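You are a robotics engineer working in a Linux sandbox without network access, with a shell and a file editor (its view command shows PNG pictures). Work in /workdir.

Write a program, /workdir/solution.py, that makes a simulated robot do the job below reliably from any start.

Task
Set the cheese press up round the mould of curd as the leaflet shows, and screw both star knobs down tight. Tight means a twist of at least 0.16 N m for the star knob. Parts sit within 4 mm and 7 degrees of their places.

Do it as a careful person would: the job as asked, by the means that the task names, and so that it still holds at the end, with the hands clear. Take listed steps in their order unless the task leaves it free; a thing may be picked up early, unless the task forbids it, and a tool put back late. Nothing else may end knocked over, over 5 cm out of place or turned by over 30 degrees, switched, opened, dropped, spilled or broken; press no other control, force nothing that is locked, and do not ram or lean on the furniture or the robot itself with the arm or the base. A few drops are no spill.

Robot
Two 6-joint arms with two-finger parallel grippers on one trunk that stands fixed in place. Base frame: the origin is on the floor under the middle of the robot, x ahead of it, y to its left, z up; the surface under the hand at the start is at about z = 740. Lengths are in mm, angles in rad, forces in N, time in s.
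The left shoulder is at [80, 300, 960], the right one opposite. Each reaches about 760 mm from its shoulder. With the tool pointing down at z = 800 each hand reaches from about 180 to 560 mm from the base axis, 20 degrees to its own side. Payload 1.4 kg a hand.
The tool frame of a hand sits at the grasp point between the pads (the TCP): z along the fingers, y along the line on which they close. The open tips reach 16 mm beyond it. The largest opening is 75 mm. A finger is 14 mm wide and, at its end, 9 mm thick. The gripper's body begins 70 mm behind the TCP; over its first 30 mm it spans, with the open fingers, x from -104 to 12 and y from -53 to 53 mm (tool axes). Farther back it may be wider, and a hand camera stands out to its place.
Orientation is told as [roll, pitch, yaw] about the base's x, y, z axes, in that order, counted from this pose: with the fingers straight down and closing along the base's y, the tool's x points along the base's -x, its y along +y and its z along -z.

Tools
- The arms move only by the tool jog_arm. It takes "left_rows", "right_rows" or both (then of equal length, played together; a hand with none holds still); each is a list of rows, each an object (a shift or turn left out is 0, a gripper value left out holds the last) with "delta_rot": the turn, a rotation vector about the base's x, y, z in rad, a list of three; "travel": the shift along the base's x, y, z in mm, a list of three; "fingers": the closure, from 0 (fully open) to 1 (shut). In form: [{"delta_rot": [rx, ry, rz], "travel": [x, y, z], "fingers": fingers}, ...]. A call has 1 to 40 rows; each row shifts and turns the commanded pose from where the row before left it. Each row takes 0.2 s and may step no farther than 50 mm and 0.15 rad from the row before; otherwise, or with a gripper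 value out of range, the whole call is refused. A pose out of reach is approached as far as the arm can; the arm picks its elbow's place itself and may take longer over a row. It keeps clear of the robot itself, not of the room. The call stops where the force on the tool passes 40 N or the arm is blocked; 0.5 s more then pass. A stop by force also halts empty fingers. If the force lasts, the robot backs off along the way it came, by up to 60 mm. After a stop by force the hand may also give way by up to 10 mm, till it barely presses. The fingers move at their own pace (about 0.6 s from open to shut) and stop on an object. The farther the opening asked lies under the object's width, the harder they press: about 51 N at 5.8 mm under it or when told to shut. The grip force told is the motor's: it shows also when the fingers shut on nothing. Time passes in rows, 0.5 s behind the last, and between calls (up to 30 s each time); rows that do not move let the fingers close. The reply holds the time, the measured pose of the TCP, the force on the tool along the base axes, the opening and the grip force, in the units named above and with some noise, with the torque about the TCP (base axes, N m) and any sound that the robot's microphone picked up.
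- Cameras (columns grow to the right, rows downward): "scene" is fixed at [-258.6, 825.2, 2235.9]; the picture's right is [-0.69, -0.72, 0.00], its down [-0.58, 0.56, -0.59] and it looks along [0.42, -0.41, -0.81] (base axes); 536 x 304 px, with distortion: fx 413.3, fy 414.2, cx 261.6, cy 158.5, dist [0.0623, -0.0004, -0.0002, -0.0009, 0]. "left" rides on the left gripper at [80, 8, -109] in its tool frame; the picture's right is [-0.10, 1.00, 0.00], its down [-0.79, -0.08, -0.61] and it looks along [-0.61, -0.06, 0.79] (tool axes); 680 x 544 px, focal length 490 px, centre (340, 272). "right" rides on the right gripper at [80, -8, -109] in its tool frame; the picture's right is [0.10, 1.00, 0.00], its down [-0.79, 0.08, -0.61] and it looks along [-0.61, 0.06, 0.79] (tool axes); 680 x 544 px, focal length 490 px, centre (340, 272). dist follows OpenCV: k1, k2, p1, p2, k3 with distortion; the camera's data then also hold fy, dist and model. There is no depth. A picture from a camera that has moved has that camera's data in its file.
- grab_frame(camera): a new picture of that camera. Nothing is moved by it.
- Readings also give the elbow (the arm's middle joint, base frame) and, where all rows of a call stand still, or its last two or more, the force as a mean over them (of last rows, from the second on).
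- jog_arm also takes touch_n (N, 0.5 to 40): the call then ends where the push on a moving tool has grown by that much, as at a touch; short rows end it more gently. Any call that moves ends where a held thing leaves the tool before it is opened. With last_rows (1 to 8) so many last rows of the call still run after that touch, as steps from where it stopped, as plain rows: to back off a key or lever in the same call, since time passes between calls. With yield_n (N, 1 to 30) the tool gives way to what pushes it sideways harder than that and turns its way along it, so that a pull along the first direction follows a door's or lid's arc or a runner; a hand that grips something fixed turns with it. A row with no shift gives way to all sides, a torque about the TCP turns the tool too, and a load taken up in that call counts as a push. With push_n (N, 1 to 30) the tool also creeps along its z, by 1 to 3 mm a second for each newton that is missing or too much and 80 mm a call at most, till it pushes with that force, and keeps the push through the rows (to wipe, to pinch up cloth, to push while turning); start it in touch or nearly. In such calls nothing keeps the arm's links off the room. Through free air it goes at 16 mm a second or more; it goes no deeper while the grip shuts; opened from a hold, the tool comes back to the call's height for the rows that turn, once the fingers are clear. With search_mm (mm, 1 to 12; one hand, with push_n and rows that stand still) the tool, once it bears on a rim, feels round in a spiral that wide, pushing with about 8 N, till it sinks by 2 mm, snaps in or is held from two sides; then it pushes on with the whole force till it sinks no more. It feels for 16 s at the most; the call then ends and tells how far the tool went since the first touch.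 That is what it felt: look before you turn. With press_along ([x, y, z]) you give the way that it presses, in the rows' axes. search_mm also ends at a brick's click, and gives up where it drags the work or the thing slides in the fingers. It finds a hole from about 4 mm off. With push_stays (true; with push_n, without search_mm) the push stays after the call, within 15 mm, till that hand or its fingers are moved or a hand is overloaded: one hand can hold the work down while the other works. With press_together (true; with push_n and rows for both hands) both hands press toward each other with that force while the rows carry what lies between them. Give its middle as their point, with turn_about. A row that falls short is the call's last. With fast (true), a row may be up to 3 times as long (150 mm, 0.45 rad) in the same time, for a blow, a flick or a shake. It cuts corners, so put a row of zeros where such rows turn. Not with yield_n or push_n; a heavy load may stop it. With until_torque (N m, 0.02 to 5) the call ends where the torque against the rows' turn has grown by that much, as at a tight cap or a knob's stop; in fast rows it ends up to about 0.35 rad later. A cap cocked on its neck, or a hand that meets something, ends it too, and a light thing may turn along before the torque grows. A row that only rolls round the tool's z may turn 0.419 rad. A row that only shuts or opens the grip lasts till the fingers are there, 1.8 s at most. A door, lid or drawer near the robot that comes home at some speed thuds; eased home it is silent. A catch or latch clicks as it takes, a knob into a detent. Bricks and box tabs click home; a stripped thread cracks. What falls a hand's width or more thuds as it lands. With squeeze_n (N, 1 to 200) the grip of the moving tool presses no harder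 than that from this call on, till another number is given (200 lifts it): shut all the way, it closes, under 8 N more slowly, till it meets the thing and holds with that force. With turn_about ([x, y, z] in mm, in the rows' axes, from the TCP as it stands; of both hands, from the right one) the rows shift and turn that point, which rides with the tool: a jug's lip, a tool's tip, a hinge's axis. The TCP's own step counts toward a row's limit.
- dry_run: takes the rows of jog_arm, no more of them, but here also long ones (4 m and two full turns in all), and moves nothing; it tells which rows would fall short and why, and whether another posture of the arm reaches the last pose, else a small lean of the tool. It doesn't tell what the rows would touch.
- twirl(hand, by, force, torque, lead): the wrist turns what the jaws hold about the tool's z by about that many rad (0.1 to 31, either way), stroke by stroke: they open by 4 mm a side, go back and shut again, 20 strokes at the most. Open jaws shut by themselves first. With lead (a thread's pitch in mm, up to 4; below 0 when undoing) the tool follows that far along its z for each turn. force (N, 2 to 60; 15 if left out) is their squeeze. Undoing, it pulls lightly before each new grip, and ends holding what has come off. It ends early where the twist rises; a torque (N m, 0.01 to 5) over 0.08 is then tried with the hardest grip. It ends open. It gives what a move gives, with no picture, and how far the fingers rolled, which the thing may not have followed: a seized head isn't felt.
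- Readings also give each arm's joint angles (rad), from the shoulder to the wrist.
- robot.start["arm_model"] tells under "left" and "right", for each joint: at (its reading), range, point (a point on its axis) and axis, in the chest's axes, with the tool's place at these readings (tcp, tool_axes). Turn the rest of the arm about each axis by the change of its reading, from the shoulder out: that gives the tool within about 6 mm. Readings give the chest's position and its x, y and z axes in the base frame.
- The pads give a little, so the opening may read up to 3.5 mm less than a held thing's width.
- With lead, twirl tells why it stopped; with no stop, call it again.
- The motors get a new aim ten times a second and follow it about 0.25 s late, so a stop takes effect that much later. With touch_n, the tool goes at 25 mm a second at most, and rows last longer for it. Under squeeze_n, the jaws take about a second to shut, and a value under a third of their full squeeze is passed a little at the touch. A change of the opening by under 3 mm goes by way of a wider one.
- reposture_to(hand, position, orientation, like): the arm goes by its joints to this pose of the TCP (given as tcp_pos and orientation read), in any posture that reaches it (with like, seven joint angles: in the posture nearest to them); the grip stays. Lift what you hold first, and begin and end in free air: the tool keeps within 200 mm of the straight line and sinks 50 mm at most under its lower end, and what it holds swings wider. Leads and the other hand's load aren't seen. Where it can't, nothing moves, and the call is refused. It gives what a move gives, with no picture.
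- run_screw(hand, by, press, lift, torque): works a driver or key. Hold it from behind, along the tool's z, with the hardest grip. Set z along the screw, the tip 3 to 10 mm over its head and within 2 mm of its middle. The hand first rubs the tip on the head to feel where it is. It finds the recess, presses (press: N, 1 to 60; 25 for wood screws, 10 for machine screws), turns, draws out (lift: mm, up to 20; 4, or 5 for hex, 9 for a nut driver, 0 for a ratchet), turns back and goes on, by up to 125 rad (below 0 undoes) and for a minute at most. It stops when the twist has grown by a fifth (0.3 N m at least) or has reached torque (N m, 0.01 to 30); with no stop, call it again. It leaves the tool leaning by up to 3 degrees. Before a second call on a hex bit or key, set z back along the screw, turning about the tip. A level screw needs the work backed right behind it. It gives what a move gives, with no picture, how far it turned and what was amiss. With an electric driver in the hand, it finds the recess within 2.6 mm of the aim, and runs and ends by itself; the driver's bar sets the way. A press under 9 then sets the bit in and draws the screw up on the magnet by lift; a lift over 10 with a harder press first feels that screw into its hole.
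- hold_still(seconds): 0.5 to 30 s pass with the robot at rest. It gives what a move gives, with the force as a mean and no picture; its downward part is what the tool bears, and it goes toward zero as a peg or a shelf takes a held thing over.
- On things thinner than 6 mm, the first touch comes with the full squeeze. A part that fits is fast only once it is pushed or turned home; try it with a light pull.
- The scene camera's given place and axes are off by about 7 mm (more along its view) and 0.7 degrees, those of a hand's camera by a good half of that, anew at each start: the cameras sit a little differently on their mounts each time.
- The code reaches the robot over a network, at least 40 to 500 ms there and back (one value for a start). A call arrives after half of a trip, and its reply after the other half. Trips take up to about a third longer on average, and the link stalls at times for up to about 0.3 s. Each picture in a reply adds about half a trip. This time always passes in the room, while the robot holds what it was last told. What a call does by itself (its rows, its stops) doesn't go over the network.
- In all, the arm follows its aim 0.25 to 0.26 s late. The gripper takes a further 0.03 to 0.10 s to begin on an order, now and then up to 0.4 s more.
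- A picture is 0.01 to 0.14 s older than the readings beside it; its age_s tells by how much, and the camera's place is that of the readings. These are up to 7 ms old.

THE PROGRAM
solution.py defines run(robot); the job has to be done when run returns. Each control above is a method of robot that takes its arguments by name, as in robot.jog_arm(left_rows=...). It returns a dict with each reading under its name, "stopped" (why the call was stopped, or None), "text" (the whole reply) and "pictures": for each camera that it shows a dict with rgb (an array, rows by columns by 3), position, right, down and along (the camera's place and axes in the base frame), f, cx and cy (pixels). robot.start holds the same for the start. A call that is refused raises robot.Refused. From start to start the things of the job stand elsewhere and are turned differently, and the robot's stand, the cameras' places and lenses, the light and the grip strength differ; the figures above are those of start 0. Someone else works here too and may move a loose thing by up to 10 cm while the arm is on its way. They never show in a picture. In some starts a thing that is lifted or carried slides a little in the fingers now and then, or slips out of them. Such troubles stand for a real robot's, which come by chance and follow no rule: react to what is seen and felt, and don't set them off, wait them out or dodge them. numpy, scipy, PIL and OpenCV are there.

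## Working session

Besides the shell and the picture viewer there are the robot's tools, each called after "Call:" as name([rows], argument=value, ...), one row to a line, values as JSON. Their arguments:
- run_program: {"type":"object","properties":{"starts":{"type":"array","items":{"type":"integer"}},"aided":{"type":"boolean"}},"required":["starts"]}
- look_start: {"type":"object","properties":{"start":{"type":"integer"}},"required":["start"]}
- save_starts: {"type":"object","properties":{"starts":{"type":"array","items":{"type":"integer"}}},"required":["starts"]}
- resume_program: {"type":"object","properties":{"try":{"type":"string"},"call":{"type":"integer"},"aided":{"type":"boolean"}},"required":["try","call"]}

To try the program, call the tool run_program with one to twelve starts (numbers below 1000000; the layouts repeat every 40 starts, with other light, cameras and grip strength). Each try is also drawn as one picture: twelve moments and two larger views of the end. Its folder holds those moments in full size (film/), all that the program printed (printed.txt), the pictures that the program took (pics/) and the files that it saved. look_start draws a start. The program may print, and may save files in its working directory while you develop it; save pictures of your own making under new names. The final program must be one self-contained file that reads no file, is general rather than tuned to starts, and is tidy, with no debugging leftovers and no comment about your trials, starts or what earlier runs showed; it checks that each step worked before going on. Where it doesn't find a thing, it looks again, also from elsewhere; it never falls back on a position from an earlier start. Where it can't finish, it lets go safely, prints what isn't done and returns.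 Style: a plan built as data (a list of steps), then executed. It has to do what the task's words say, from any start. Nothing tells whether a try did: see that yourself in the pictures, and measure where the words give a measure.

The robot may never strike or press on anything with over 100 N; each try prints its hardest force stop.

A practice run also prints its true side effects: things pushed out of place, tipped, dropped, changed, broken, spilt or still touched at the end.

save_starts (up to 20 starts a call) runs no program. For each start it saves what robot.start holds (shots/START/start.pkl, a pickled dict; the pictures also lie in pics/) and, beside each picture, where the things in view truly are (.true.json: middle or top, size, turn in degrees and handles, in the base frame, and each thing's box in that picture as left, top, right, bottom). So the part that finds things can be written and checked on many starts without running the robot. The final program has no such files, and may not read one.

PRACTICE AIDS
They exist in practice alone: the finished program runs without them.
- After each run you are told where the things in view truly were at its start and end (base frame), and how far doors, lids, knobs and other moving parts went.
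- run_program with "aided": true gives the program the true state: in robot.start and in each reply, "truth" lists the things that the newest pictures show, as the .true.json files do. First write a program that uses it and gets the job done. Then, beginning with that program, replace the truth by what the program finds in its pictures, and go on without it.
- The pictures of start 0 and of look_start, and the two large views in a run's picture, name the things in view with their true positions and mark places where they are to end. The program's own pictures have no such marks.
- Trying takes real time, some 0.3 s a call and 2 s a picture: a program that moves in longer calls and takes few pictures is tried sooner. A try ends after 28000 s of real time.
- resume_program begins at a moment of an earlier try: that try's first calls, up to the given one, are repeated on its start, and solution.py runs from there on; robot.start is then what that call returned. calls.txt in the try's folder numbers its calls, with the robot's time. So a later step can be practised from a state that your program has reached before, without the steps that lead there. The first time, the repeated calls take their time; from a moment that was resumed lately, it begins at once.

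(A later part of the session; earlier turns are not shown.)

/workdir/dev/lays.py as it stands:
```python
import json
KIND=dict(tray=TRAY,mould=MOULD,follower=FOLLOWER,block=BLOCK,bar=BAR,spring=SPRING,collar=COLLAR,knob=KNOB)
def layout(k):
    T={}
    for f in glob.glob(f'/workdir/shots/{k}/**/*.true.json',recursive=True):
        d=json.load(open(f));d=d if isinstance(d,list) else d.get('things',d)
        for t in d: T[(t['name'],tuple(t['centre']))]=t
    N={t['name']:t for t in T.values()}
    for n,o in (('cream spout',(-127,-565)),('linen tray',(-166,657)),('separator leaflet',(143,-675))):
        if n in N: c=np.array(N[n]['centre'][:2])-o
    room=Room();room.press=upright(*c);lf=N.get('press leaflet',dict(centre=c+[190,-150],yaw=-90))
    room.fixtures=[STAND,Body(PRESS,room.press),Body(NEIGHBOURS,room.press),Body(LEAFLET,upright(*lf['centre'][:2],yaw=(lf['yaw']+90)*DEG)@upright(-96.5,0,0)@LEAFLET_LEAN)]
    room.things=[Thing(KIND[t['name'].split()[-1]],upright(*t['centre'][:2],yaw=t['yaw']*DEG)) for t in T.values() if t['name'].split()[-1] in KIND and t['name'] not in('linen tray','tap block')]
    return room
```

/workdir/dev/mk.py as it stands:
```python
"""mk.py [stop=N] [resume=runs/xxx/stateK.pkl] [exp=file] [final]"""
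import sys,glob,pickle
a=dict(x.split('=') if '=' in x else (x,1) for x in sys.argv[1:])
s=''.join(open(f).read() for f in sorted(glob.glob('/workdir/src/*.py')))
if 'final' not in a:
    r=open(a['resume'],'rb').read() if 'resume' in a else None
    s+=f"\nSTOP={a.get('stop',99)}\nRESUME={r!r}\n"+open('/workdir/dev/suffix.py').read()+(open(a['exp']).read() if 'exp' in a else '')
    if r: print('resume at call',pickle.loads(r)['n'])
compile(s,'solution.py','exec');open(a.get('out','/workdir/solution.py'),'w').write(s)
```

```bash
cd /workdir; export OMP_NUM_THREADS=1; (python dev/u14.py None $(seq 0 2 38) > dev/u14a.txt 2>&1 &) ; (python dev/u14.py None $(seq 1 2 39) > dev/u14b.txt 2>&1 &); sleep 560; cat dev/u14a.txt dev/u14b.txt | sort -n
```

```text
0 [554.  95.] tray l25/1.8|moul l47/0.9|foll l42/0.3|bloc l35/1.7|bar r42/1.4 r68/3.2|spri l35/1.1|spri l53/1.3|coll l42/1.3|coll l47/1.3|knob l42/0.4|knob r47/0.3|l9|l17 45
1 [554.  -5.] tray l25/2.0|moul l47/0.8|foll l35/0.2|bloc l42/1.8|bar r25/1.0 r68/3.5|spri r-30/1.7 l35/1.2|spri r35/1.1|coll l35/1.2|coll r35/1.4|knob l53/2.1|knob r42/0.3|r17|l17 60
2 [454.  95.] tray l25/1.9|moul l35/0.6|foll l15/0.1|bloc l35/1.7|bar r42/2.0|spri l25/0.9|spri l35/1.2|coll l25/1.5|coll r35/1.2|knob l42/0.3|knob r42/0.4|r17|l17 31
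3 [454.  95.] tray l15/1.9|moul l35/0.6|foll l15/0.1|bloc l15/1.3|bar r35/2.5|spri l25/0.9|spri l25/1.1|coll r42/0.8 l25/1.3|coll l25/1.1|knob l53/1.9|knob r42/0.4|r17|l17 43
4 [454. -55.] tray r25/1.6|moul l25/0.7|foll l25/0.1|bloc r47/1.8|bar r35/2.6|spri l25/1.0|spri r25/1.0|coll l25/1.0|coll r25/1.1|knob l53/0.4|knob r42/0.3|r17|l17 34
5 [454.  -5.] tray r35/1.7|moul l25/0.6|foll l25/0.1|bloc l25/1.5|bar l35/2.0|spri l47/1.3|spri r25/1.2|coll r42/1.3|coll r25/1.1|knob r42/0.3|knob r47/0.4|l17|r17 32
6 [404.  45.] tray r42/1.8|moul l47/0.8|foll l15/0.1|bloc l15/1.4|bar l25/1.7|spri l25/1.1|spri l35/1.2|coll l15/1.9|coll r47/1.4|knob r42/0.3|knob l53/0.5|l17|l17 37
7 [ 504. -105.] tray r25/1.6|moul l35/0.7|foll l42/0.3|bloc r47/1.9|bar l42/1.3 l60/2.6|spri r35/1.2|spri r25/1.1|coll r35/1.2|coll r25/1.1|knob r42/0.6|knob r47/0.3|r17|l17 35
8 [504.  -5.] tray r42/1.9|moul l42/0.7|foll l53/0.4|bloc l35/1.9|bar l35/2.4 l47/2.6|spri l35/1.2|spri r25/1.0|coll l35/1.2|coll r25/1.1|knob r47/2.9|knob r42/0.3|l17|r17 31
9 [ 504. -105.] tray r15/1.5|moul l35/0.9|foll r47/0.3|bloc l42/1.8|bar l42/1.4 l60/2.6|spri r35/1.5|spri r25/0.9|coll r35/1.5|coll r25/1.0|knob r42/0.3|knob r47/0.4|l17|r17 32
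10 [454. -55.] tray r25/1.7|moul l42/0.7|foll l25/0.1|bloc l25/1.6|bar l35/2.0|spri r35/1.1|spri r25/0.9|coll l25/1.1|coll r25/1.0|knob l42/0.5|knob r42/0.3|l17|r17 25
11 [ 454. -105.] tray r25/1.6|moul r47/0.5|foll l35/0.3|bloc l35/1.8|bar l42/2.1|spri l35/1.1|spri r15/0.9|coll r25/1.4|coll r15/0.9|knob r42/0.7|knob r42/0.7|l17|r17 26
12 [554.  45.] tray l25/1.8|moul l47/0.7|foll l35/0.2|bloc l35/1.9|bar r35/1.3 r68/3.2|spri l35/1.1|spri r42/1.2|coll l47/1.3|knob r53/1.6 l42/0.3|knob r42/0.3|l17|r17 36
13 [554.  45.] tray l25/1.9|moul l42/0.7|foll l35/0.2|bloc l35/1.7|bar l35/2.9 r68/3.0|spri l35/1.1|spri r42/1.2|coll l42/1.3|knob l47/0.7|knob r42/0.4|l17|r17 38
14 [454. -55.] tray r15/1.5|moul l42/0.7|foll l25/0.1|bloc l35/1.8|bar l35/2.0|spri r35/3.1|spri r25/1.1|coll r35/1.5|coll r15/1.3|knob r42/0.7|knob r42/0.3|r17|l17 31
15 [ 504. -105.] tray r15/1.5|moul r47/0.3|foll l60/0.6|bloc r60/1.9|bar r15/1.7 l68/2.3|spri r35/1.1|spri r25/0.9|coll r35/1.3|coll r25/1.0|knob r42/0.4|knob r47/0.3|r17|l17 26
16 [504.  -5.] tray l15/1.9|moul l47/0.7|foll l25/0.2|bloc l35/1.7|bar l47/2.5|spri r53/1.8|spri r25/1.0|coll l25/1.1|coll r25/1.1|knob r47/0.5|knob r42/0.4|l17|r17 25
17 [454.  45.] tray r35/1.8|moul l25/0.7|foll l35/0.2|bloc l15/1.3|bar r35/2.1|spri l25/0.9|spri r25/0.9|coll l25/1.0|coll r25/1.1|knob r47/0.5|knob l42/0.4|l17|r17 32
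18 [554. -55.] tray l35/2.3|moul l60/1.9|foll l42/0.3|bloc l60/2.8|bar l35/1.4 l68/3.2|spri l42/1.2|spri r35/1.1|coll r47/1.4|coll r35/1.2|knob r53/0.9|knob r42/0.3|l17|r17 43
19 [454.  45.] tray r35/1.8|moul l42/0.7|foll l15/0.1|bloc l15/1.3|bar r35/2.3|spri l25/0.9|spri r25/1.1|coll l25/1.1|coll r25/1.0|knob l53/0.5|knob r42/0.5|l17|r17 32
20 [504.  45.] tray l15/1.8|moul l35/0.6|foll l25/0.1|bloc l25/1.5|bar l47/3.2|spri l25/1.1|spri l42/1.2|coll l35/1.6|coll r35/1.2|knob l42/0.3|knob r42/0.3|l17|r17 29
21 [ 554. -105.] tray r25/1.8|moul l60/1.8|foll l53/0.4|bloc l53/1.9|bar l42/1.5 l68/3.2|spri r42/1.2|spri r35/1.1|coll r42/1.3|coll r35/1.2|knob r47/0.3|knob r42/0.3|l9|r17 26
22 [504.  -5.] tray l15/1.9|moul l35/0.7|foll l25/0.2|bloc l35/1.7|bar l47/2.4|spri r47/2.5|spri r25/1.0|coll l42/1.8|coll r25/1.1|knob r47/0.7|knob r42/0.3|r17|l17 25
23 [404.  45.] tray r35/1.7|moul l25/0.6|foll l25/0.1|bloc l15/1.3|bar l25/1.8|spri l53/2.1|spri l35/1.2|coll r42/1.4|coll r25/1.2|knob r42/0.4|knob r42/0.6|l17|l17 32
24 [454. -55.] tray r25/1.6|moul l25/0.6|foll l25/0.1|bloc l25/1.6|bar r35/2.5|spri r35/1.1|spri r25/1.1|coll r35/1.3|coll r25/1.0|knob r42/0.8|knob r42/0.3|l17|r17 26
25 [454.  45.] tray l15/1.9|moul l42/0.8|foll l15/0.1|bloc l15/1.3|bar r35/2.1|spri r53/4.0|spri r25/1.2|coll l42/1.3|coll r25/1.0|knob r47/0.4|knob r42/0.5|r17|l17 48
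26 [504.  45.] tray l25/1.9|moul l35/0.6|foll l47/0.5|bloc l25/1.5|bar l47/3.1|spri r53/1.8|spri r35/1.1|coll r53/2.0|coll r35/1.5|knob l42/0.3|knob r42/0.2|r17|l17 28
27 [504.  45.] tray l25/1.8|moul l35/0.6|foll l25/0.1|bloc l35/1.7|bar l47/3.2|spri r53/1.9|spri r35/1.1|coll l53/1.7|coll r35/1.2|knob r53/2.4 l42/0.3|knob r42/0.3|l17|r17 26
28 [454.  -5.] tray r35/1.8|moul l35/0.7|foll l25/0.1|bloc l25/1.7|bar l35/2.8|spri l35/1.2|spri l42/1.2|coll l25/1.1|coll r25/1.3|knob r42/0.3|knob r47/0.4|r17|l17 23
29 [504.  45.] tray l25/1.9|moul l35/0.6|foll l35/0.2|bloc l25/1.5|bar r47/2.5|spri l25/1.2|spri r35/1.1|coll l25/1.0|coll r35/1.2|knob l42/0.3|knob r42/0.3|l17|r17 27
30 [504.  -5.] tray r35/1.9|moul l42/0.7|foll l25/0.2|bloc l35/1.7|bar l47/2.3|spri r47/1.4|spri r25/1.0|coll r47/2.0|coll r25/1.1|knob r47/0.3|knob r42/0.4|r17|l17 23
31 [554.  -5.] tray r53/2.0|moul l60/1.7|foll l47/0.4|bloc l42/1.8|bar l25/1.1 l68/3.4|spri l35/1.2|spri r35/1.1|coll r53/1.7|coll r35/1.2|knob r42/0.8 l47/0.8|knob r42/0.3|l17|r17 34
32 [504. -55.] tray r25/1.7|moul l35/0.6|foll l35/0.2|bloc r47/1.8|bar l47/2.8|spri l35/1.1|spri r25/0.9|coll l42/1.3|coll r25/1.1|knob r42/0.7|knob r42/0.5|r17|l17 24
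34 [ 504. -105.] tray r25/1.6|moul l35/0.7|foll l42/0.4|bloc r42/1.8|bar l42/1.4 l60/2.6|spri r35/1.6|spri r25/0.9|coll r35/1.2|coll r25/1.0|knob r42/0.3|knob r47/0.3|r17|l17 29
```

```bash
cd /workdir; sleep 75; cat dev/u14a.txt dev/u14b.txt | sort -n | tail -7; python dev/mk.py
```

```text
32 [504. -55.] tray r25/1.7|moul l35/0.6|foll l35/0.2|bloc r47/1.8|bar l47/2.8|spri l35/1.1|spri r25/0.9|coll l42/1.3|coll r25/1.1|knob r42/0.7|knob r42/0.5|r17|l17 24
33 [404.  45.] tray l25/2.0|moul l25/0.6|foll l15/0.1|bloc l15/1.5|bar l25/1.8|spri l15/0.8|spri r25/1.0|coll r42/1.7|coll r15/1.2|knob l42/0.3|knob l42/0.4|l17|l17 33
34 [ 504. -105.] tray r25/1.6|moul l35/0.7|foll l42/0.4|bloc r42/1.8|bar l42/1.4 l60/2.6|spri r35/1.6|spri r25/0.9|coll r35/1.2|coll r25/1.0|knob r42/0.3|knob r47/0.3|r17|l17 29
35 [454.  -5.] tray r42/1.9|moul r47/0.3|foll l25/0.1|bloc l25/1.5|bar r35/2.1|spri l25/1.0|spri r25/0.9|coll r42/1.3|coll r25/1.1|knob r42/0.4|knob r47/0.4|l17|r17 26
36 [454.  45.] tray l15/1.9|moul l42/0.7|foll l25/0.1|bloc l15/1.3|bar l42/2.4|spri r47/1.3|spri r25/0.9|coll r47/1.7|coll r25/1.3|knob l42/0.3|knob l42/0.2|r17|l17 30
37 [ 504. -105.] tray r35/2.0|moul l47/0.8|foll l42/0.4|bloc r42/1.8|bar l42/2.0 l60/2.6|spri r42/2.0|spri r25/0.9|coll r35/1.3|coll r25/1.1|knob r42/0.3|knob r47/0.3|l17|r17 27
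38 [554.  -5.] tray r53/1.9|moul l42/0.7|foll l35/0.2|bloc r35/1.7|bar r35/2.8 r68/3.2|spri r53/1.4|spri r35/1.1|coll l35/1.2|coll r35/1.2|knob l53/1.8|knob r42/0.3|l17|r17 32
```

Call:
run_program(starts=[100,101,103,105,108,111,115,119])

```text
start 100: the program ran to its end; ended at 1008 s after 481 calls; force stops 0; side effects: none; picture: runs/022_start100/film.png
truly, at the start (base frame, mm): whey tray middle [368.0, 286.0, 751.0], turned 93.0 degrees; curd mould middle [540.0, 241.0, 779.0], turned 30.0 degrees; press follower middle [555.0, 372.0, 763.0], turned 128.0 degrees; pusher block middle [403.0, 415.0, 761.0], turned -132.0 degrees; pressure bar middle [346.0, 82.0, 749.0], turned -90.0 degrees; press spring middle [411.0, -131.0, 756.0], turned 157.0 degrees; brass collar middle [417.0, -61.0, 748.0], turned -167.0 degrees; press spring middle [398.0, 83.0, 756.0], turned 130.0 degrees; brass collar middle [424.0, -178.0, 748.0], turned -9.0 degrees; star knob middle [341.0, -201.0, 754.0], turned 74.0 degrees; star knob middle [485.0, -290.0, 754.0], turned -3.0 degrees; cream spout middle [377.0, -520.0, 757.0], turned 100.0 degrees; press leaflet middle [680.0, -105.0, 873.0], turned -94.0 degrees; tap plug middle [443.0, -655.0, 799.0], turned 90.0 degrees; skim milk spout middle [213.0, -575.0, 757.0], turned 82.0 degrees; tap block middle [443.0, -655.0, 754.0], turned 90.0 degrees
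truly, at the end (base frame, mm): whey tray middle [503.0, 46.0, 773.0], turned 22.0 degrees; curd mould middle [503.0, 45.0, 806.0], turned 78.0 degrees; press follower middle [504.0, 44.0, 842.0], turned 88.0 degrees; pusher block middle [504.0, 44.0, 852.0], turned 178.0 degrees; pressure bar middle [502.0, 45.0, 882.0], turned -90.0 degrees; press spring middle [503.0, -43.0, 907.0], turned 171.0 degrees; brass collar middle [503.0, 134.0, 931.0], turned 152.0 degrees; press spring middle [502.0, 134.0, 907.0], turned 119.0 degrees; brass collar middle [503.0, -44.0, 931.0], turned 0.0 degrees; star knob middle [503.0, 133.0, 954.0], turned -67.0 degrees; star knob middle [503.0, -43.0, 954.0], turned -147.0 degrees; cream spout middle [377.0, -520.0, 757.0], turned 100.0 degrees; skim milk spout middle [213.0, -575.0, 757.0], turned 82.0 degrees; tap block middle [443.0, -655.0, 754.0], turned 90.0 degrees; linen tray middle [338.0, 702.0, 758.0], turned -90.0 degrees; separator leaflet middle [647.0, -630.0, 873.0], turned -90.0 degrees
calls 481 cpu 196 troubles 0

start 101: the program ran to its end; ended at 222 s after 130 calls; force stops 0; side effects: none; picture: runs/022_start101/film.png
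truly, at the start (base frame, mm): whey tray middle [449.0, 145.0, 751.0], turned 85.0 degrees; curd mould middle [701.0, 71.0, 779.0], turned 44.0 degrees; press follower middle [580.0, 276.0, 763.0], turned -83.0 degrees; pusher block middle [592.0, 102.0, 761.0], turned 178.0 degrees; pressure bar middle [416.0, -87.0, 749.0], turned -93.0 degrees; press spring middle [520.0, -353.0, 756.0], turned -51.0 degrees; brass collar middle [398.0, -441.0, 748.0], turned 54.0 degrees; press spring middle [552.0, -444.0, 756.0], turned -141.0 degrees; brass collar middle [433.0, -382.0, 748.0], turned -101.0 degrees; star knob middle [419.0, -253.0, 754.0], turned 137.0 degrees; star knob middle [580.0, -327.0, 754.0], turned 70.0 degrees; skim milk spout middle [263.0, -725.0, 757.0], turned 82.0 degrees; cream spout middle [427.0, -670.0, 757.0], turned 100.0 degrees; linen tray middle [388.0, 552.0, 758.0], turned -90.0 degrees; tap block middle [493.0, -805.0, 754.0], turned 90.0 degrees
truly, at the end (base frame, mm): whey tray middle [553.0, -107.0, 773.0], turned 67.0 degrees; curd mould middle [788.0, 60.0, 779.0], turned 45.0 degrees; press follower middle [580.0, 276.0, 763.0], turned -83.0 degrees; pusher block middle [592.0, 102.0, 761.0], turned 178.0 degrees; pressure bar middle [416.0, -87.0, 749.0], turned -93.0 degrees; press spring middle [520.0, -353.0, 756.0], turned -51.0 degrees; brass collar middle [398.0, -441.0, 748.0], turned 54.0 degrees; press spring middle [552.0, -444.0, 756.0], turned -141.0 degrees; brass collar middle [433.0, -382.0, 748.0], turned -101.0 degrees; star knob middle [419.0, -253.0, 754.0], turned 137.0 degrees; star knob middle [580.0, -327.0, 754.0], turned 70.0 degrees; linen tray middle [388.0, 552.0, 758.0], turned -90.0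 degrees; cream spout middle [427.0, -670.0, 757.0], turned 100.0 degrees
While trying to fit the mould: the mould is not where it was.
While trying to fit the mould: no hand can bring the mould to its place.
While trying to fit the mould: no hand can bring the mould to its place.
While trying to fit the mould: no hand can bring the mould to its place.
While trying to fit the mould: no hand can bring the mould to its place.
While trying to fit the mould: no hand can bring the mould to its place.
While trying to fit the mould: no hand can bring the mould to its place.
While trying to fit the mould: no hand can bring the mould to its place.
Giving up: it was not possible to fit the mould. Not done: fit the mould; fit the follower; fit the pusher block; fit the bar; fit the spring on the left rod; fit the spring on the right rod; fit the collar on the left rod; fit the collar on the right rod; fit the star knob on the left rod; fit the star knob on the right rod; tighten the knob on the left rod; tighten the knob on the right rod.
calls 130 cpu 69 troubles 9

start 103: the program ran to its end; ended at 35 s after 18 calls; force stops 0; side effects: none; picture: runs/022_start103/film.png
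truly, at the start (base frame, mm): whey tray middle [308.0, 260.0, 751.0], turned 90.0 degrees; curd mould middle [465.0, 254.0, 779.0], turned 118.0 degrees; press follower middle [590.0, 278.0, 763.0], turned -70.0 degrees; pusher block middle [342.0, 384.0, 761.0], turned 39.0 degrees; pressure bar middle [276.0, 68.0, 749.0], turned -92.0 degrees; press spring middle [221.0, -87.0, 756.0], turned 136.0 degrees; brass collar middle [335.0, -283.0, 748.0], turned -14.0 degrees; press spring middle [247.0, -246.0, 756.0], turned 121.0 degrees; brass collar middle [432.0, -244.0, 748.0], turned 17.0 degrees; star knob middle [383.0, -157.0, 754.0], turned 112.0 degrees; star knob middle [403.0, -318.0, 754.0], turned -81.0 degrees; press leaflet middle [595.0, -124.0, 873.0], turned -88.0 degrees; cream spout middle [277.0, -520.0, 757.0], turned 100.0 degrees; separator leaflet middle [547.0, -630.0, 873.0], turned -90.0 degrees; skim milk spout middle [113.0, -575.0, 757.0], turned 82.0 degrees
truly, at the end (base frame, mm): whey tray middle [308.0, 260.0, 751.0], turned 90.0 degrees; curd mould middle [465.0, 254.0, 779.0], turned 118.0 degrees; pusher block middle [342.0, 384.0, 761.0], turned 39.0 degrees; pressure bar middle [276.0, 68.0, 749.0], turned -92.0 degrees; press spring middle [221.0, -87.0, 756.0], turned 136.0 degrees; brass collar middle [335.0, -283.0, 748.0], turned -14.0 degrees; press spring middle [247.0, -246.0, 756.0], turned 121.0 degrees; brass collar middle [432.0, -244.0, 748.0], turned 17.0 degrees; star knob middle [383.0, -157.0, 754.0], turned 112.0 degrees; star knob middle [403.0, -318.0, 754.0], turned -81.0 degrees; cream spout middle [277.0, -520.0, 757.0], turned 100.0 degrees; separator leaflet middle [547.0, -630.0, 873.0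], turned -90.0 degrees; skim milk spout middle [113.0, -575.0, 757.0], turned 82.0 degrees; press leaflet middle [595.0, -124.0, 873.0], turned -88.0 degrees; linen tray middle [238.0, 702.0, 758.0], turned -90.0 degrees
Giving up: the left camera did not find the press and its own fingers. Not done: fit the whey tray; fit the mould; fit the follower; fit the pusher block; fit the bar; fit the spring on the left rod; fit the spring on the right rod; fit the collar on the left rod; fit the collar on the right rod; fit the star knob on the left rod; fit the star knob on the right rod; tighten the knob on the left rod; tighten the knob on the right rod.
calls 18 cpu 5 troubles 1

start 105: the program ran to its end; ended at 1019 s after 490 calls; force stops 0; side effects: none; picture: runs/022_start105/film.png
truly, at the start (base frame, mm): whey tray middle [384.0, 251.0, 751.0], turned 92.0 degrees; curd mould middle [556.0, 201.0, 779.0], turned 79.0 degrees; press follower middle [555.0, 350.0, 763.0], turned -86.0 degrees; pusher block middle [372.0, 393.0, 761.0], turned 131.0 degrees; pressure bar middle [340.0, -46.0, 749.0], turned -87.0 degrees; press spring middle [463.0, -79.0, 756.0], turned -132.0 degrees; brass collar middle [340.0, -233.0, 748.0], turned 25.0 degrees; press spring middle [415.0, -278.0, 756.0], turned -8.0 degrees; brass collar middle [476.0, -298.0, 748.0], turned -151.0 degrees; star knob middle [402.0, -330.0, 754.0], turned 25.0 degrees; star knob middle [417.0, -217.0, 754.0], turned 33.0 degrees; cream spout middle [327.0, -520.0, 757.0], turned 100.0 degrees; press leaflet middle [636.0, -103.0, 873.0], turned -92.0 degrees; tap plug middle [393.0, -655.0, 799.0], turned 90.0 degrees; tap block middle [393.0, -655.0,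 754.0], turned 90.0 degrees; separator leaflet middle [597.0, -630.0, 873.0], turned -90.0 degrees
truly, at the end (base frame, mm): whey tray middle [454.0, 45.0, 773.0], turned 33.0 degrees; curd mould middle [453.0, 45.0, 806.0], turned 21.0 degrees; press follower middle [454.0, 45.0, 842.0], turned -127.0 degrees; pusher block middle [454.0, 45.0, 852.0], turned 81.0 degrees; pressure bar middle [453.0, 44.0, 882.0], turned -90.0 degrees; press spring middle [453.0, 132.0, 907.0], turned 179.0 degrees; brass collar middle [453.0, 132.0, 931.0], turned 49.0 degrees; press spring middle [452.0, -43.0, 907.0], turned -29.0 degrees; brass collar middle [452.0, -43.0, 931.0], turned -121.0 degrees; star knob middle [453.0, -43.0, 954.0], turned -98.0 degrees; star knob middle [453.0, 133.0, 954.0], turned -127.0 degrees; cream spout middle [327.0, -520.0, 757.0], turned 100.0 degrees; separator leaflet middle [597.0, -630.0, 873.0], turned -90.0 degrees; linen tray middle [288.0, 702.0, 758.0], turned -90.0 degrees
calls 490 cpu 198 troubles 0

start 108: the program ran to its end; ended at 1134 s after 468 calls; force stops 0; side effects: none; picture: runs/022_start108/film.png
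truly, at the start (base frame, mm): whey tray middle [380.0, 213.0, 751.0], turned 116.0 degrees; curd mould middle [603.0, 147.0, 779.0], turned 175.0 degrees; press follower middle [612.0, 304.0, 763.0], turned 106.0 degrees; pusher block middle [408.0, 385.0, 761.0], turned 41.0 degrees; pressure bar middle [339.0, -18.0, 749.0], turned -87.0 degrees; press spring middle [405.0, -190.0, 756.0], turned -149.0 degrees; brass collar middle [316.0, -176.0, 748.0], turned -176.0 degrees; press spring middle [298.0, -240.0, 756.0], turned -15.0 degrees; brass collar middle [294.0, -375.0, 748.0], turned -114.0 degrees; star knob middle [435.0, -329.0, 754.0], turned 92.0 degrees; star knob middle [493.0, -224.0, 754.0], turned -102.0 degrees; press leaflet middle [644.0, -155.0, 873.0], turned -90.0 degrees; cream spout middle [327.0, -570.0, 757.0], turned 100.0 degrees; linen tray middle [288.0, 652.0, 758.0], turned -90.0 degrees; tap plug middle [393.0, -705.0, 799.0], turned 90.0 degrees; tap block middle [393.0, -705.0, 754.0], turned 90.0 degrees
truly, at the end (base frame, mm): whey tray middle [452.0, -5.0, 773.0], turned 108.0 degrees; curd mould middle [453.0, -6.0, 806.0], turned 145.0 degrees; press follower middle [453.0, -7.0, 842.0], turned 76.0 degrees; pusher block middle [453.0, -8.0, 852.0], turned -39.0 degrees; pressure bar middle [454.0, -5.0, 882.0], turned -90.0 degrees; press spring middle [454.0, 83.0, 907.0], turned -139.0 degrees; brass collar middle [453.0, 82.0, 931.0], turned -154.0 degrees; press spring middle [454.0, -93.0, 907.0], turned -9.0 degrees; brass collar middle [454.0, -92.0, 931.0], turned -34.0 degrees; star knob middle [453.0, -93.0, 954.0], turned -38.0 degrees; star knob middle [453.0, 83.0, 954.0], turned 107.0 degrees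; cream spout middle [327.0, -570.0, 757.0], turned 100.0 degrees; linen tray middle [288.0, 652.0, 758.0], turned -90.0 degrees; tap plug middle [393.0, -705.0, 799.0], turned 90.0 degrees; skim milk spout middle [163.0, -625.0, 757.0], turned 82.0 degrees; tap block middle [393.0, -705.0, 754.0], turned 90.0 degrees
While trying to fit the collar on the left rod: the collar is not where it was.
calls 468 cpu 177 troubles 1

start 111: the program ran to its end; ended at 1446 s after 580 calls; force stops 0; side effects: none; picture: runs/022_start111/film.png
truly, at the start (base frame, mm): whey tray middle [465.0, 231.0, 751.0], turned -178.0 degrees; curd mould middle [731.0, 163.0, 779.0], turned -62.0 degrees; press follower middle [701.0, 325.0, 763.0], turned 56.0 degrees; pusher block middle [519.0, 358.0, 761.0], turned -54.0 degrees; pressure bar middle [434.0, 42.0, 749.0], turned -83.0 degrees; press spring middle [475.0, -382.0, 756.0], turned -83.0 degrees; brass collar middle [483.0, -322.0, 748.0], turned 167.0 degrees; press spring middle [403.0, -198.0, 756.0], turned 88.0 degrees; brass collar middle [489.0, -238.0, 748.0], turned -102.0 degrees; star knob middle [409.0, -302.0, 754.0], turned -98.0 degrees; cream spout middle [427.0, -570.0, 757.0], turned 100.0 degrees; press leaflet middle [730.0, -160.0, 873.0], turned -94.0 degrees; linen tray middle [388.0, 652.0, 758.0], turned -90.0 degrees; skim milk spout middle [263.0, -625.0, 757.0], turned 82.0 degrees; tap plug middle [493.0, -705.0, 799.0], turned 90.0 degrees; tap block middle [493.0, -705.0, 754.0], turned 90.0 degrees
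truly, at the end (base frame, mm): whey tray middle [555.0, -5.0, 773.0], turned 139.0 degrees; curd mould middle [554.0, -5.0, 806.0], turned -42.0 degrees; press follower middle [555.0, -6.0, 842.0], turned 5.0 degrees; pusher block middle [555.0, -7.0, 852.0], turned -94.0 degrees; pressure bar middle [553.0, -4.0, 882.0], turned -90.0 degrees; press spring middle [552.0, -94.0, 907.0], turned -47.0 degrees; brass collar middle [552.0, -93.0, 931.0], turned -173.0 degrees; press spring middle [552.0, 84.0, 907.0], turned 127.0 degrees; brass collar middle [553.0, 83.0, 931.0], turned -71.0 degrees; star knob middle [553.0, -93.0, 954.0], turned 144.0 degrees; star knob middle [553.0, 83.0, 954.0], turned 62.0 degrees; cream spout middle [427.0, -570.0, 757.0], turned 100.0 degrees; skim milk spout middle [263.0, -625.0, 757.0], turned 82.0 degrees; linen tray middle [388.0, 652.0, 758.0], turned -90.0 degrees; tap plug middle [493.0, -705.0, 799.0], turned 90.0 degrees; tap block middle [493.0, -705.0, 754.0], turned 90.0 degrees
calls 580 cpu 245 troubles 0

start 115: the program ran to its end; ended at 997 s after 501 calls; force stops 0; side effects: none; picture: runs/022_start115/film.png
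truly, at the start (base frame, mm): whey tray middle [319.0, 275.0, 751.0], turned 70.0 degrees; curd mould middle [491.0, 191.0, 779.0], turned 96.0 degrees; press follower middle [607.0, 285.0, 763.0], turned -109.0 degrees; pusher block middle [610.0, 181.0, 761.0], turned -67.0 degrees; pressure bar middle [325.0, -18.0, 749.0], turned -96.0 degrees; press spring middle [258.0, 26.0, 756.0], turned -46.0 degrees; brass collar middle [425.0, -189.0, 748.0], turned -25.0 degrees; press spring middle [478.0, -241.0, 756.0], turned -93.0 degrees; brass collar middle [490.0, -176.0, 748.0], turned 23.0 degrees; star knob middle [402.0, -317.0, 754.0], turned -157.0 degrees; star knob middle [493.0, -354.0, 754.0], turned -122.0 degrees; press leaflet middle [646.0, -148.0, 873.0], turned -90.0 degrees; linen tray middle [288.0, 652.0, 758.0], turned -90.0 degrees; separator leaflet middle [597.0, -680.0, 873.0], turned -90.0 degrees
truly, at the end (base frame, mm): whey tray middle [453.0, -6.0, 773.0], turned 57.0 degrees; curd mould middle [453.0, -7.0, 806.0], turned 73.0 degrees; press follower middle [453.0, -7.0, 842.0], turned -138.0 degrees; pusher block middle [453.0, -7.0, 852.0], turned -97.0 degrees; pressure bar middle [452.0, -5.0, 882.0], turned -90.0 degrees; press spring middle [453.0, 84.0, 907.0], turned -5.0 degrees; brass collar middle [454.0, -93.0, 931.0], turned -15.0 degrees; press spring middle [454.0, -92.0, 907.0], turned -84.0 degrees; brass collar middle [453.0, 82.0, 931.0], turned 53.0 degrees; star knob middle [453.0, 83.0, 954.0], turned 61.0 degrees; star knob middle [453.0, -93.0, 954.0], turned 95.0 degrees; linen tray middle [288.0, 652.0, 758.0], turned -90.0 degrees; separator leaflet middle [597.0, -680.0, 873.0], turned -90.0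 degrees; press leaflet middle [646.0, -148.0, 873.0], turned -90.0 degrees
While trying to fit the bar: the bar is not where it was.
calls 501 cpu 190 troubles 1

start 119: the program ran to its end; ended at 1025 s after 485 calls; force stops 0; side effects: none; picture: runs/022_start119/film.png
truly, at the start (base frame, mm): whey tray middle [366.0, 206.0, 751.0], turned -45.0 degrees; curd mould middle [655.0, 156.0, 779.0], turned -106.0 degrees; press follower middle [551.0, 311.0, 763.0], turned -168.0 degrees; pusher block middle [370.0, 346.0, 761.0], turned 90.0 degrees; pressure bar middle [377.0, -31.0, 749.0], turned -90.0 degrees; press spring middle [537.0, -243.0, 756.0], turned -110.0 degrees; brass collar middle [389.0, -229.0, 748.0], turned 59.0 degrees; press spring middle [328.0, -40.0, 756.0], turned 43.0 degrees; brass collar middle [366.0, -304.0, 748.0], turned -170.0 degrees; star knob middle [525.0, -164.0, 754.0], turned -149.0 degrees; star knob middle [449.0, -154.0, 754.0], turned 40.0 degrees; cream spout middle [377.0, -570.0, 757.0], turned 100.0 degrees; press leaflet middle [685.0, -135.0, 873.0], turned -93.0 degrees; linen tray middle [338.0, 652.0, 758.0], turned -90.0 degrees; tap plug middle [443.0, -705.0, 799.0], turned 90.0 degrees; skim milk spout middle [213.0, -625.0, 757.0], turned 82.0 degrees
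truly, at the end (base frame, mm): whey tray middle [502.0, -6.0, 773.0], turned -70.0 degrees; curd mould middle [504.0, -7.0, 806.0], turned -122.0 degrees; press follower middle [504.0, -6.0, 842.0], turned 161.0 degrees; pusher block middle [505.0, -6.0, 852.0], turned 59.0 degrees; pressure bar middle [503.0, -6.0, 882.0], turned -90.0 degrees; press spring middle [501.0, -93.0, 907.0], turned -95.0 degrees; brass collar middle [502.0, 83.0, 931.0], turned 88.0 degrees; press spring middle [502.0, 84.0, 907.0], turned 75.0 degrees; brass collar middle [502.0, -93.0, 931.0], turned -140.0 degrees; star knob middle [503.0, -93.0, 954.0], turned -35.0 degrees; star knob middle [503.0, 83.0, 954.0], turned 173.0 degrees; cream spout middle [377.0, -570.0, 757.0], turned 100.0 degrees; linen tray middle [338.0, 652.0, 758.0], turned -90.0 degrees; skim milk spout middle [213.0, -625.0, 757.0], turned 82.0 degrees
While trying to fit the spring on the left rod: the spring is not where it was.
calls 485 cpu 192 troubles 1
```

```bash
cd /workdir; cat runs/022_start103/lines.txt | cut -c1-150; ls runs/022_start103/pics; cat src/e_calib.py; python - <<'E'
import cv2,glob,numpy as np
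F=sorted(glob.glob('/workdir/runs/022_start103/pics/*.png'))
ims=[cv2.resize(cv2.imread(f),(453,362))[::-1,::-1] for f in F if 'left' in f]
while len(ims)%3: ims.append(ims[0]*0)
cv2.imwrite('/workdir/dev/m1.png',np.vstack([np.hstack(ims[i:i+3]) for i in range(0,len(ims),3)]))
E
```

```text
[1]   mv l 1 [ 399.  301. 1003.] err [-2.6 -1.1  1. ] [-0.1  0.1  0.1] F [0.6, -0.3, -0.7] w 75.1  
[2]   mv r 1 [ 397. -301.  999.] err [ 3.2  0.2 -2.7] [ 0.1  0.4 -0.2] F [2.5, -0.9, 0.4] w 75.2  
[3]   mv r 1 [ 330. -390. 1010.] err [-0.6 -2.6  2.1] [-0.4 -0.3 -0.2] F [3.6, -1.7, 1.8] w 75.2  
[4]   mv l 1 [ 341.   88. 1003.] err [ 1.8  0.  -2. ] [ 0.1  0.  -0.1] F [-0.5, 0.2, -0.4] w 75.1  
[6]   mv l 1 [ 316.   -8. 1003.] err [0.7 2.9 1.8] [-0.2 -0.1 -0.3] F [-3.9, 6.9, -3.9] w 75.1  
[8]   mv l 1 [ 395.  163. 1025.] err [-1.4  0.1  1.9] [ 0.4 -0.6  0.6] F [-0.4, 0.3, -0.3] w 75.1  
[10]   mv l 1 [ 303.   82. 1005.] err [ 0.6 -4.  -4.3] [-0.3  0.1 -0.3] F [1.8, 0.3, 1.3] w 75.1  
[12]   mv l 1 [ 348.   76. 1033.] err [0.6 1.3 1.5] [-0.3 -0.2  0.4] F [-4.4, 4.9, -4.2] w 75.1  
[14]   mv l 1 [ 432.  170. 1018.] err [0.8 0.  1.2] [ 0.5 -0.  -0.1] F [-2.7, -0.6, -0.1] w 75.1  
[16]   mv l 1 [ 285.  239. 1025.] err [ 3.3 -1.5 -2. ] [ 0.1 -0.6 -0.2] F [1.0, -0.9, 1.5] w 75.1  
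[17] TROUBLE the left camera did not find the press and its own fingers
[18]   mv l 1 [ 330.  390. 1010.] err [-4.3 -0.1  1.1] [-0.6 -0.1 -0.2] F [0.5, -1.0, -0.3] w 75.1  
000_left.json
000_left.png
000_right.json
000_right.png
000_scene.json
000_scene.png
006_left.json
006_left.png
009_left.json
009_left.png
011_left.json
011_left.png
014_left.json
014_left.png
016_left.json
016_left.png
019_left.json
019_left.png
021_left.json
021_left.png


# ---------------------------------------------------------------- calibration on the press

@dataclass(eq=False)
class Sighting:
    """Pixels at which a view shows known points of the press, or of the fingers."""
    view: View
    points: np.ndarray
    pixels: np.ndarray
    of_press: bool


def sighting(view, body, frame, of_press):
    points, pixels = view.outline(body)[:2]
    some = np.linspace(0, len(points) - 1, 24).astype(int)
    return Sighting(view, frame.local(points[some]), pixels[some], of_press)


def sight_fingers(view):
    """Finds the open fingers in a picture; None if they are not plain to see."""
    view.free[:] = 1
    fingers = finger_shape(view.opening)
    best = max(fit_widely(view, fingers, [view.tool], [6] * 3 + [0.004] * 3, count=12), key=lambda match: match.score)
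    return sighting(view, Body(fingers, best.pose), best.pose, False) if best.score > 0.7 else None


def find_board(view):
    """The rough pose of the press, from the patch of pale wood that is most like its board."""
    wood = cv2.morphologyEx(in_colour(view.hsv, PALE_WOOD), cv2.MORPH_OPEN, np.ones((5, 5)))
    grid = np.stack(np.meshgrid(np.arange(150, 850, 4.0), np.arange(-500, 500, 4.0), TABLE + BOARD[2]), -1)[:, :, 0]
    votes = sample((2 * wood.astype(np.float32) - 1) * view.free, view.project(grid))
    around = np.stack(np.meshgrid(*[np.arange(-136, 137, 4.0)] * 2, 0.0), -1)[:, :, 0]
    best, pose = 700, None
    for yaw in np.arange(-30, 31, 2) * DEG:
        board = (np.abs(around @ yawed(yaw)) < BOARD + 2).all(-1).astype(np.float32)
        total = cv2.filter2D(votes, -1, board, borderType=cv2.BORDER_CONSTANT)
        if total.max() > best:
            best, pose = total.max(), upright(*grid.reshape(-1, 3)[total.argmax(), :2], yaw=yaw)
    return pose


def snap_to_studs(view, pose):
    """Corrects a rough pose of the press by the pegs and screws that dot its board."""
    wood = cv2.morphologyEx(in_colour(view.hsv, PALE_WOOD), cv2.MORPH_OPEN, np.ones((2, 2)))
    count, labels, stats, centres = cv2.connectedComponentsWithStats(1 - wood, connectivity=4)
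    dots = {True: [], False: []}
    for k in np.flatnonzero((stats[:, 4] > 15) & (stats[:, 4] < 900)):
        scale = view.focal / np.linalg.norm(view.on_level(centres[k], TABLE + BOARD[2]) - view.camera.p)
        if 12 < stats[k, 4] / scale ** 2 < 170 and stats[k, 2:4].max() < 20 * scale:
            saturation, value = np.median(view.hsv[labels == k], axis=0)[1:]
            dots[bool(value < 0.65 and saturation > 0.3)].append(centres[k])
    studs = [((*at, BOARD[2] + 5), True) for at in PEGS] + [((*at, BOARD[2]), False) for at in SCREWS]
    spread, x = np.array([15, 15, 12, 0.07, 0.07, 0.07]), np.zeros(6)

    def moved(x):
        return Pose(pose.p + x[:3], turn(x[3:]) @ pose.R)

    for gate in (24, 14, 6):
        pairs = []
        for stud, dark in studs:
            place = moved(x).world(stud)
            gaps = [np.linalg.norm(view.on_level(dot, place[2]) - place) for dot in dots[dark]]
            if min(gaps, default=gate) < gate:
                pairs.append((stud, dots[dark][np.argmin(gaps)]))
        if len(pairs) < 3:
            break
        points, pixels = map(np.array, zip(*pairs))
        x = least_squares(lambda x: np.r_[(view.project(moved(x).world(points)) - pixels).ravel(), x / spread],
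                          x, loss="soft_l1", x_scale=spread).x
    return moved(x)


def sight_press(view, rough):
    """Finds the press in a picture, near a rough pose; None if it is not plain to see."""
    best = max((fit(view, Body(PRESS, pose), [10, 10, 10, 0.07, 0.07, 0.07])
                for pose in (snap_to_studs(view, rough), rough)), key=lambda match: match.score)
    return sighting(view, Body(PRESS, best.pose), best.pose, True) if best.score > 0.74 and best.samples > 110 else None


def calibrate(models, sightings, press):
    """Sets the arms' errors so that all sightings agree; returns the press's pose and each sighting's miss."""
    size = len(ArmModel.SPREAD)

    def misses(x):
        for k, model in enumerate(models):
            model.set_errors(x[3 + k * size:3 + (k + 1) * size].copy())
        result = []
        for seen in sightings:
            tool = seen.view.model.true_tool(seen.view.joints)
            frame = upright(x[0], x[1], yaw=x[2]) if seen.of_press else tool
            result.append(seen.view.project(frame.world(seen.points), tool @ seen.view.model.mount) - seen.pixels)
        return np.array(result)

    spread = np.concatenate([[200, 200, 0.5]] + [ArmModel.SPREAD] * len(models))
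    start = np.concatenate([[*press.p[:2], heading(press.R[:, 0])]] + [model.errors for model in models])
    expected = np.concatenate([start[:3]] + [ArmModel.USUAL] * len(models))
    noise = np.array([4.0 if seen.of_press else 1.0 for seen in sightings])[:, None, None]
    x = least_squares(lambda x: np.r_[(misses(x) / noise).ravel(), (x - expected) / spread], start,
                      x_scale=spread, loss="soft_l1", f_scale=1.5, ftol=1e-4).x
    return upright(x[0], x[1], yaw=x[2]), np.sqrt((misses(x) ** 2).sum(2).mean(1))


def find_leaflet(views, press):
    """The pose of the leaflet that stands behind the press."""
    shifts = np.array(list(product(np.arange(60, 150, 2.5), np.arange(-280, 281, 2.5), [0]))) @ press.R.T
    tries = []
    for yaw in np.arange(-6, 7, 1.5) * DEG:
        sheet, total = press @ upright(0, 0, 0, yaw) @ LEAFLET_LEAN, 0
        points, along = sheet.world(LEAFLET.marks[::2, :3]), LEAFLET.marks[::2, 3:6] @ sheet.R.T
        for view in views:
            middle = points + shifts.mean(0)
            normals = unit((view.project(middle + along) - view.project(middle))[:, ::-1] * [-1, 1] + 1e-9)
            total = total + view.on_edges(view.project(points[:, None] + shifts), normals, np.ones(len(points)))
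        tries.append((total.max(), sheet.shifted(shifts[total.argmax()])))
    return max(tries, key=lambda entry: entry[0])[1]
```

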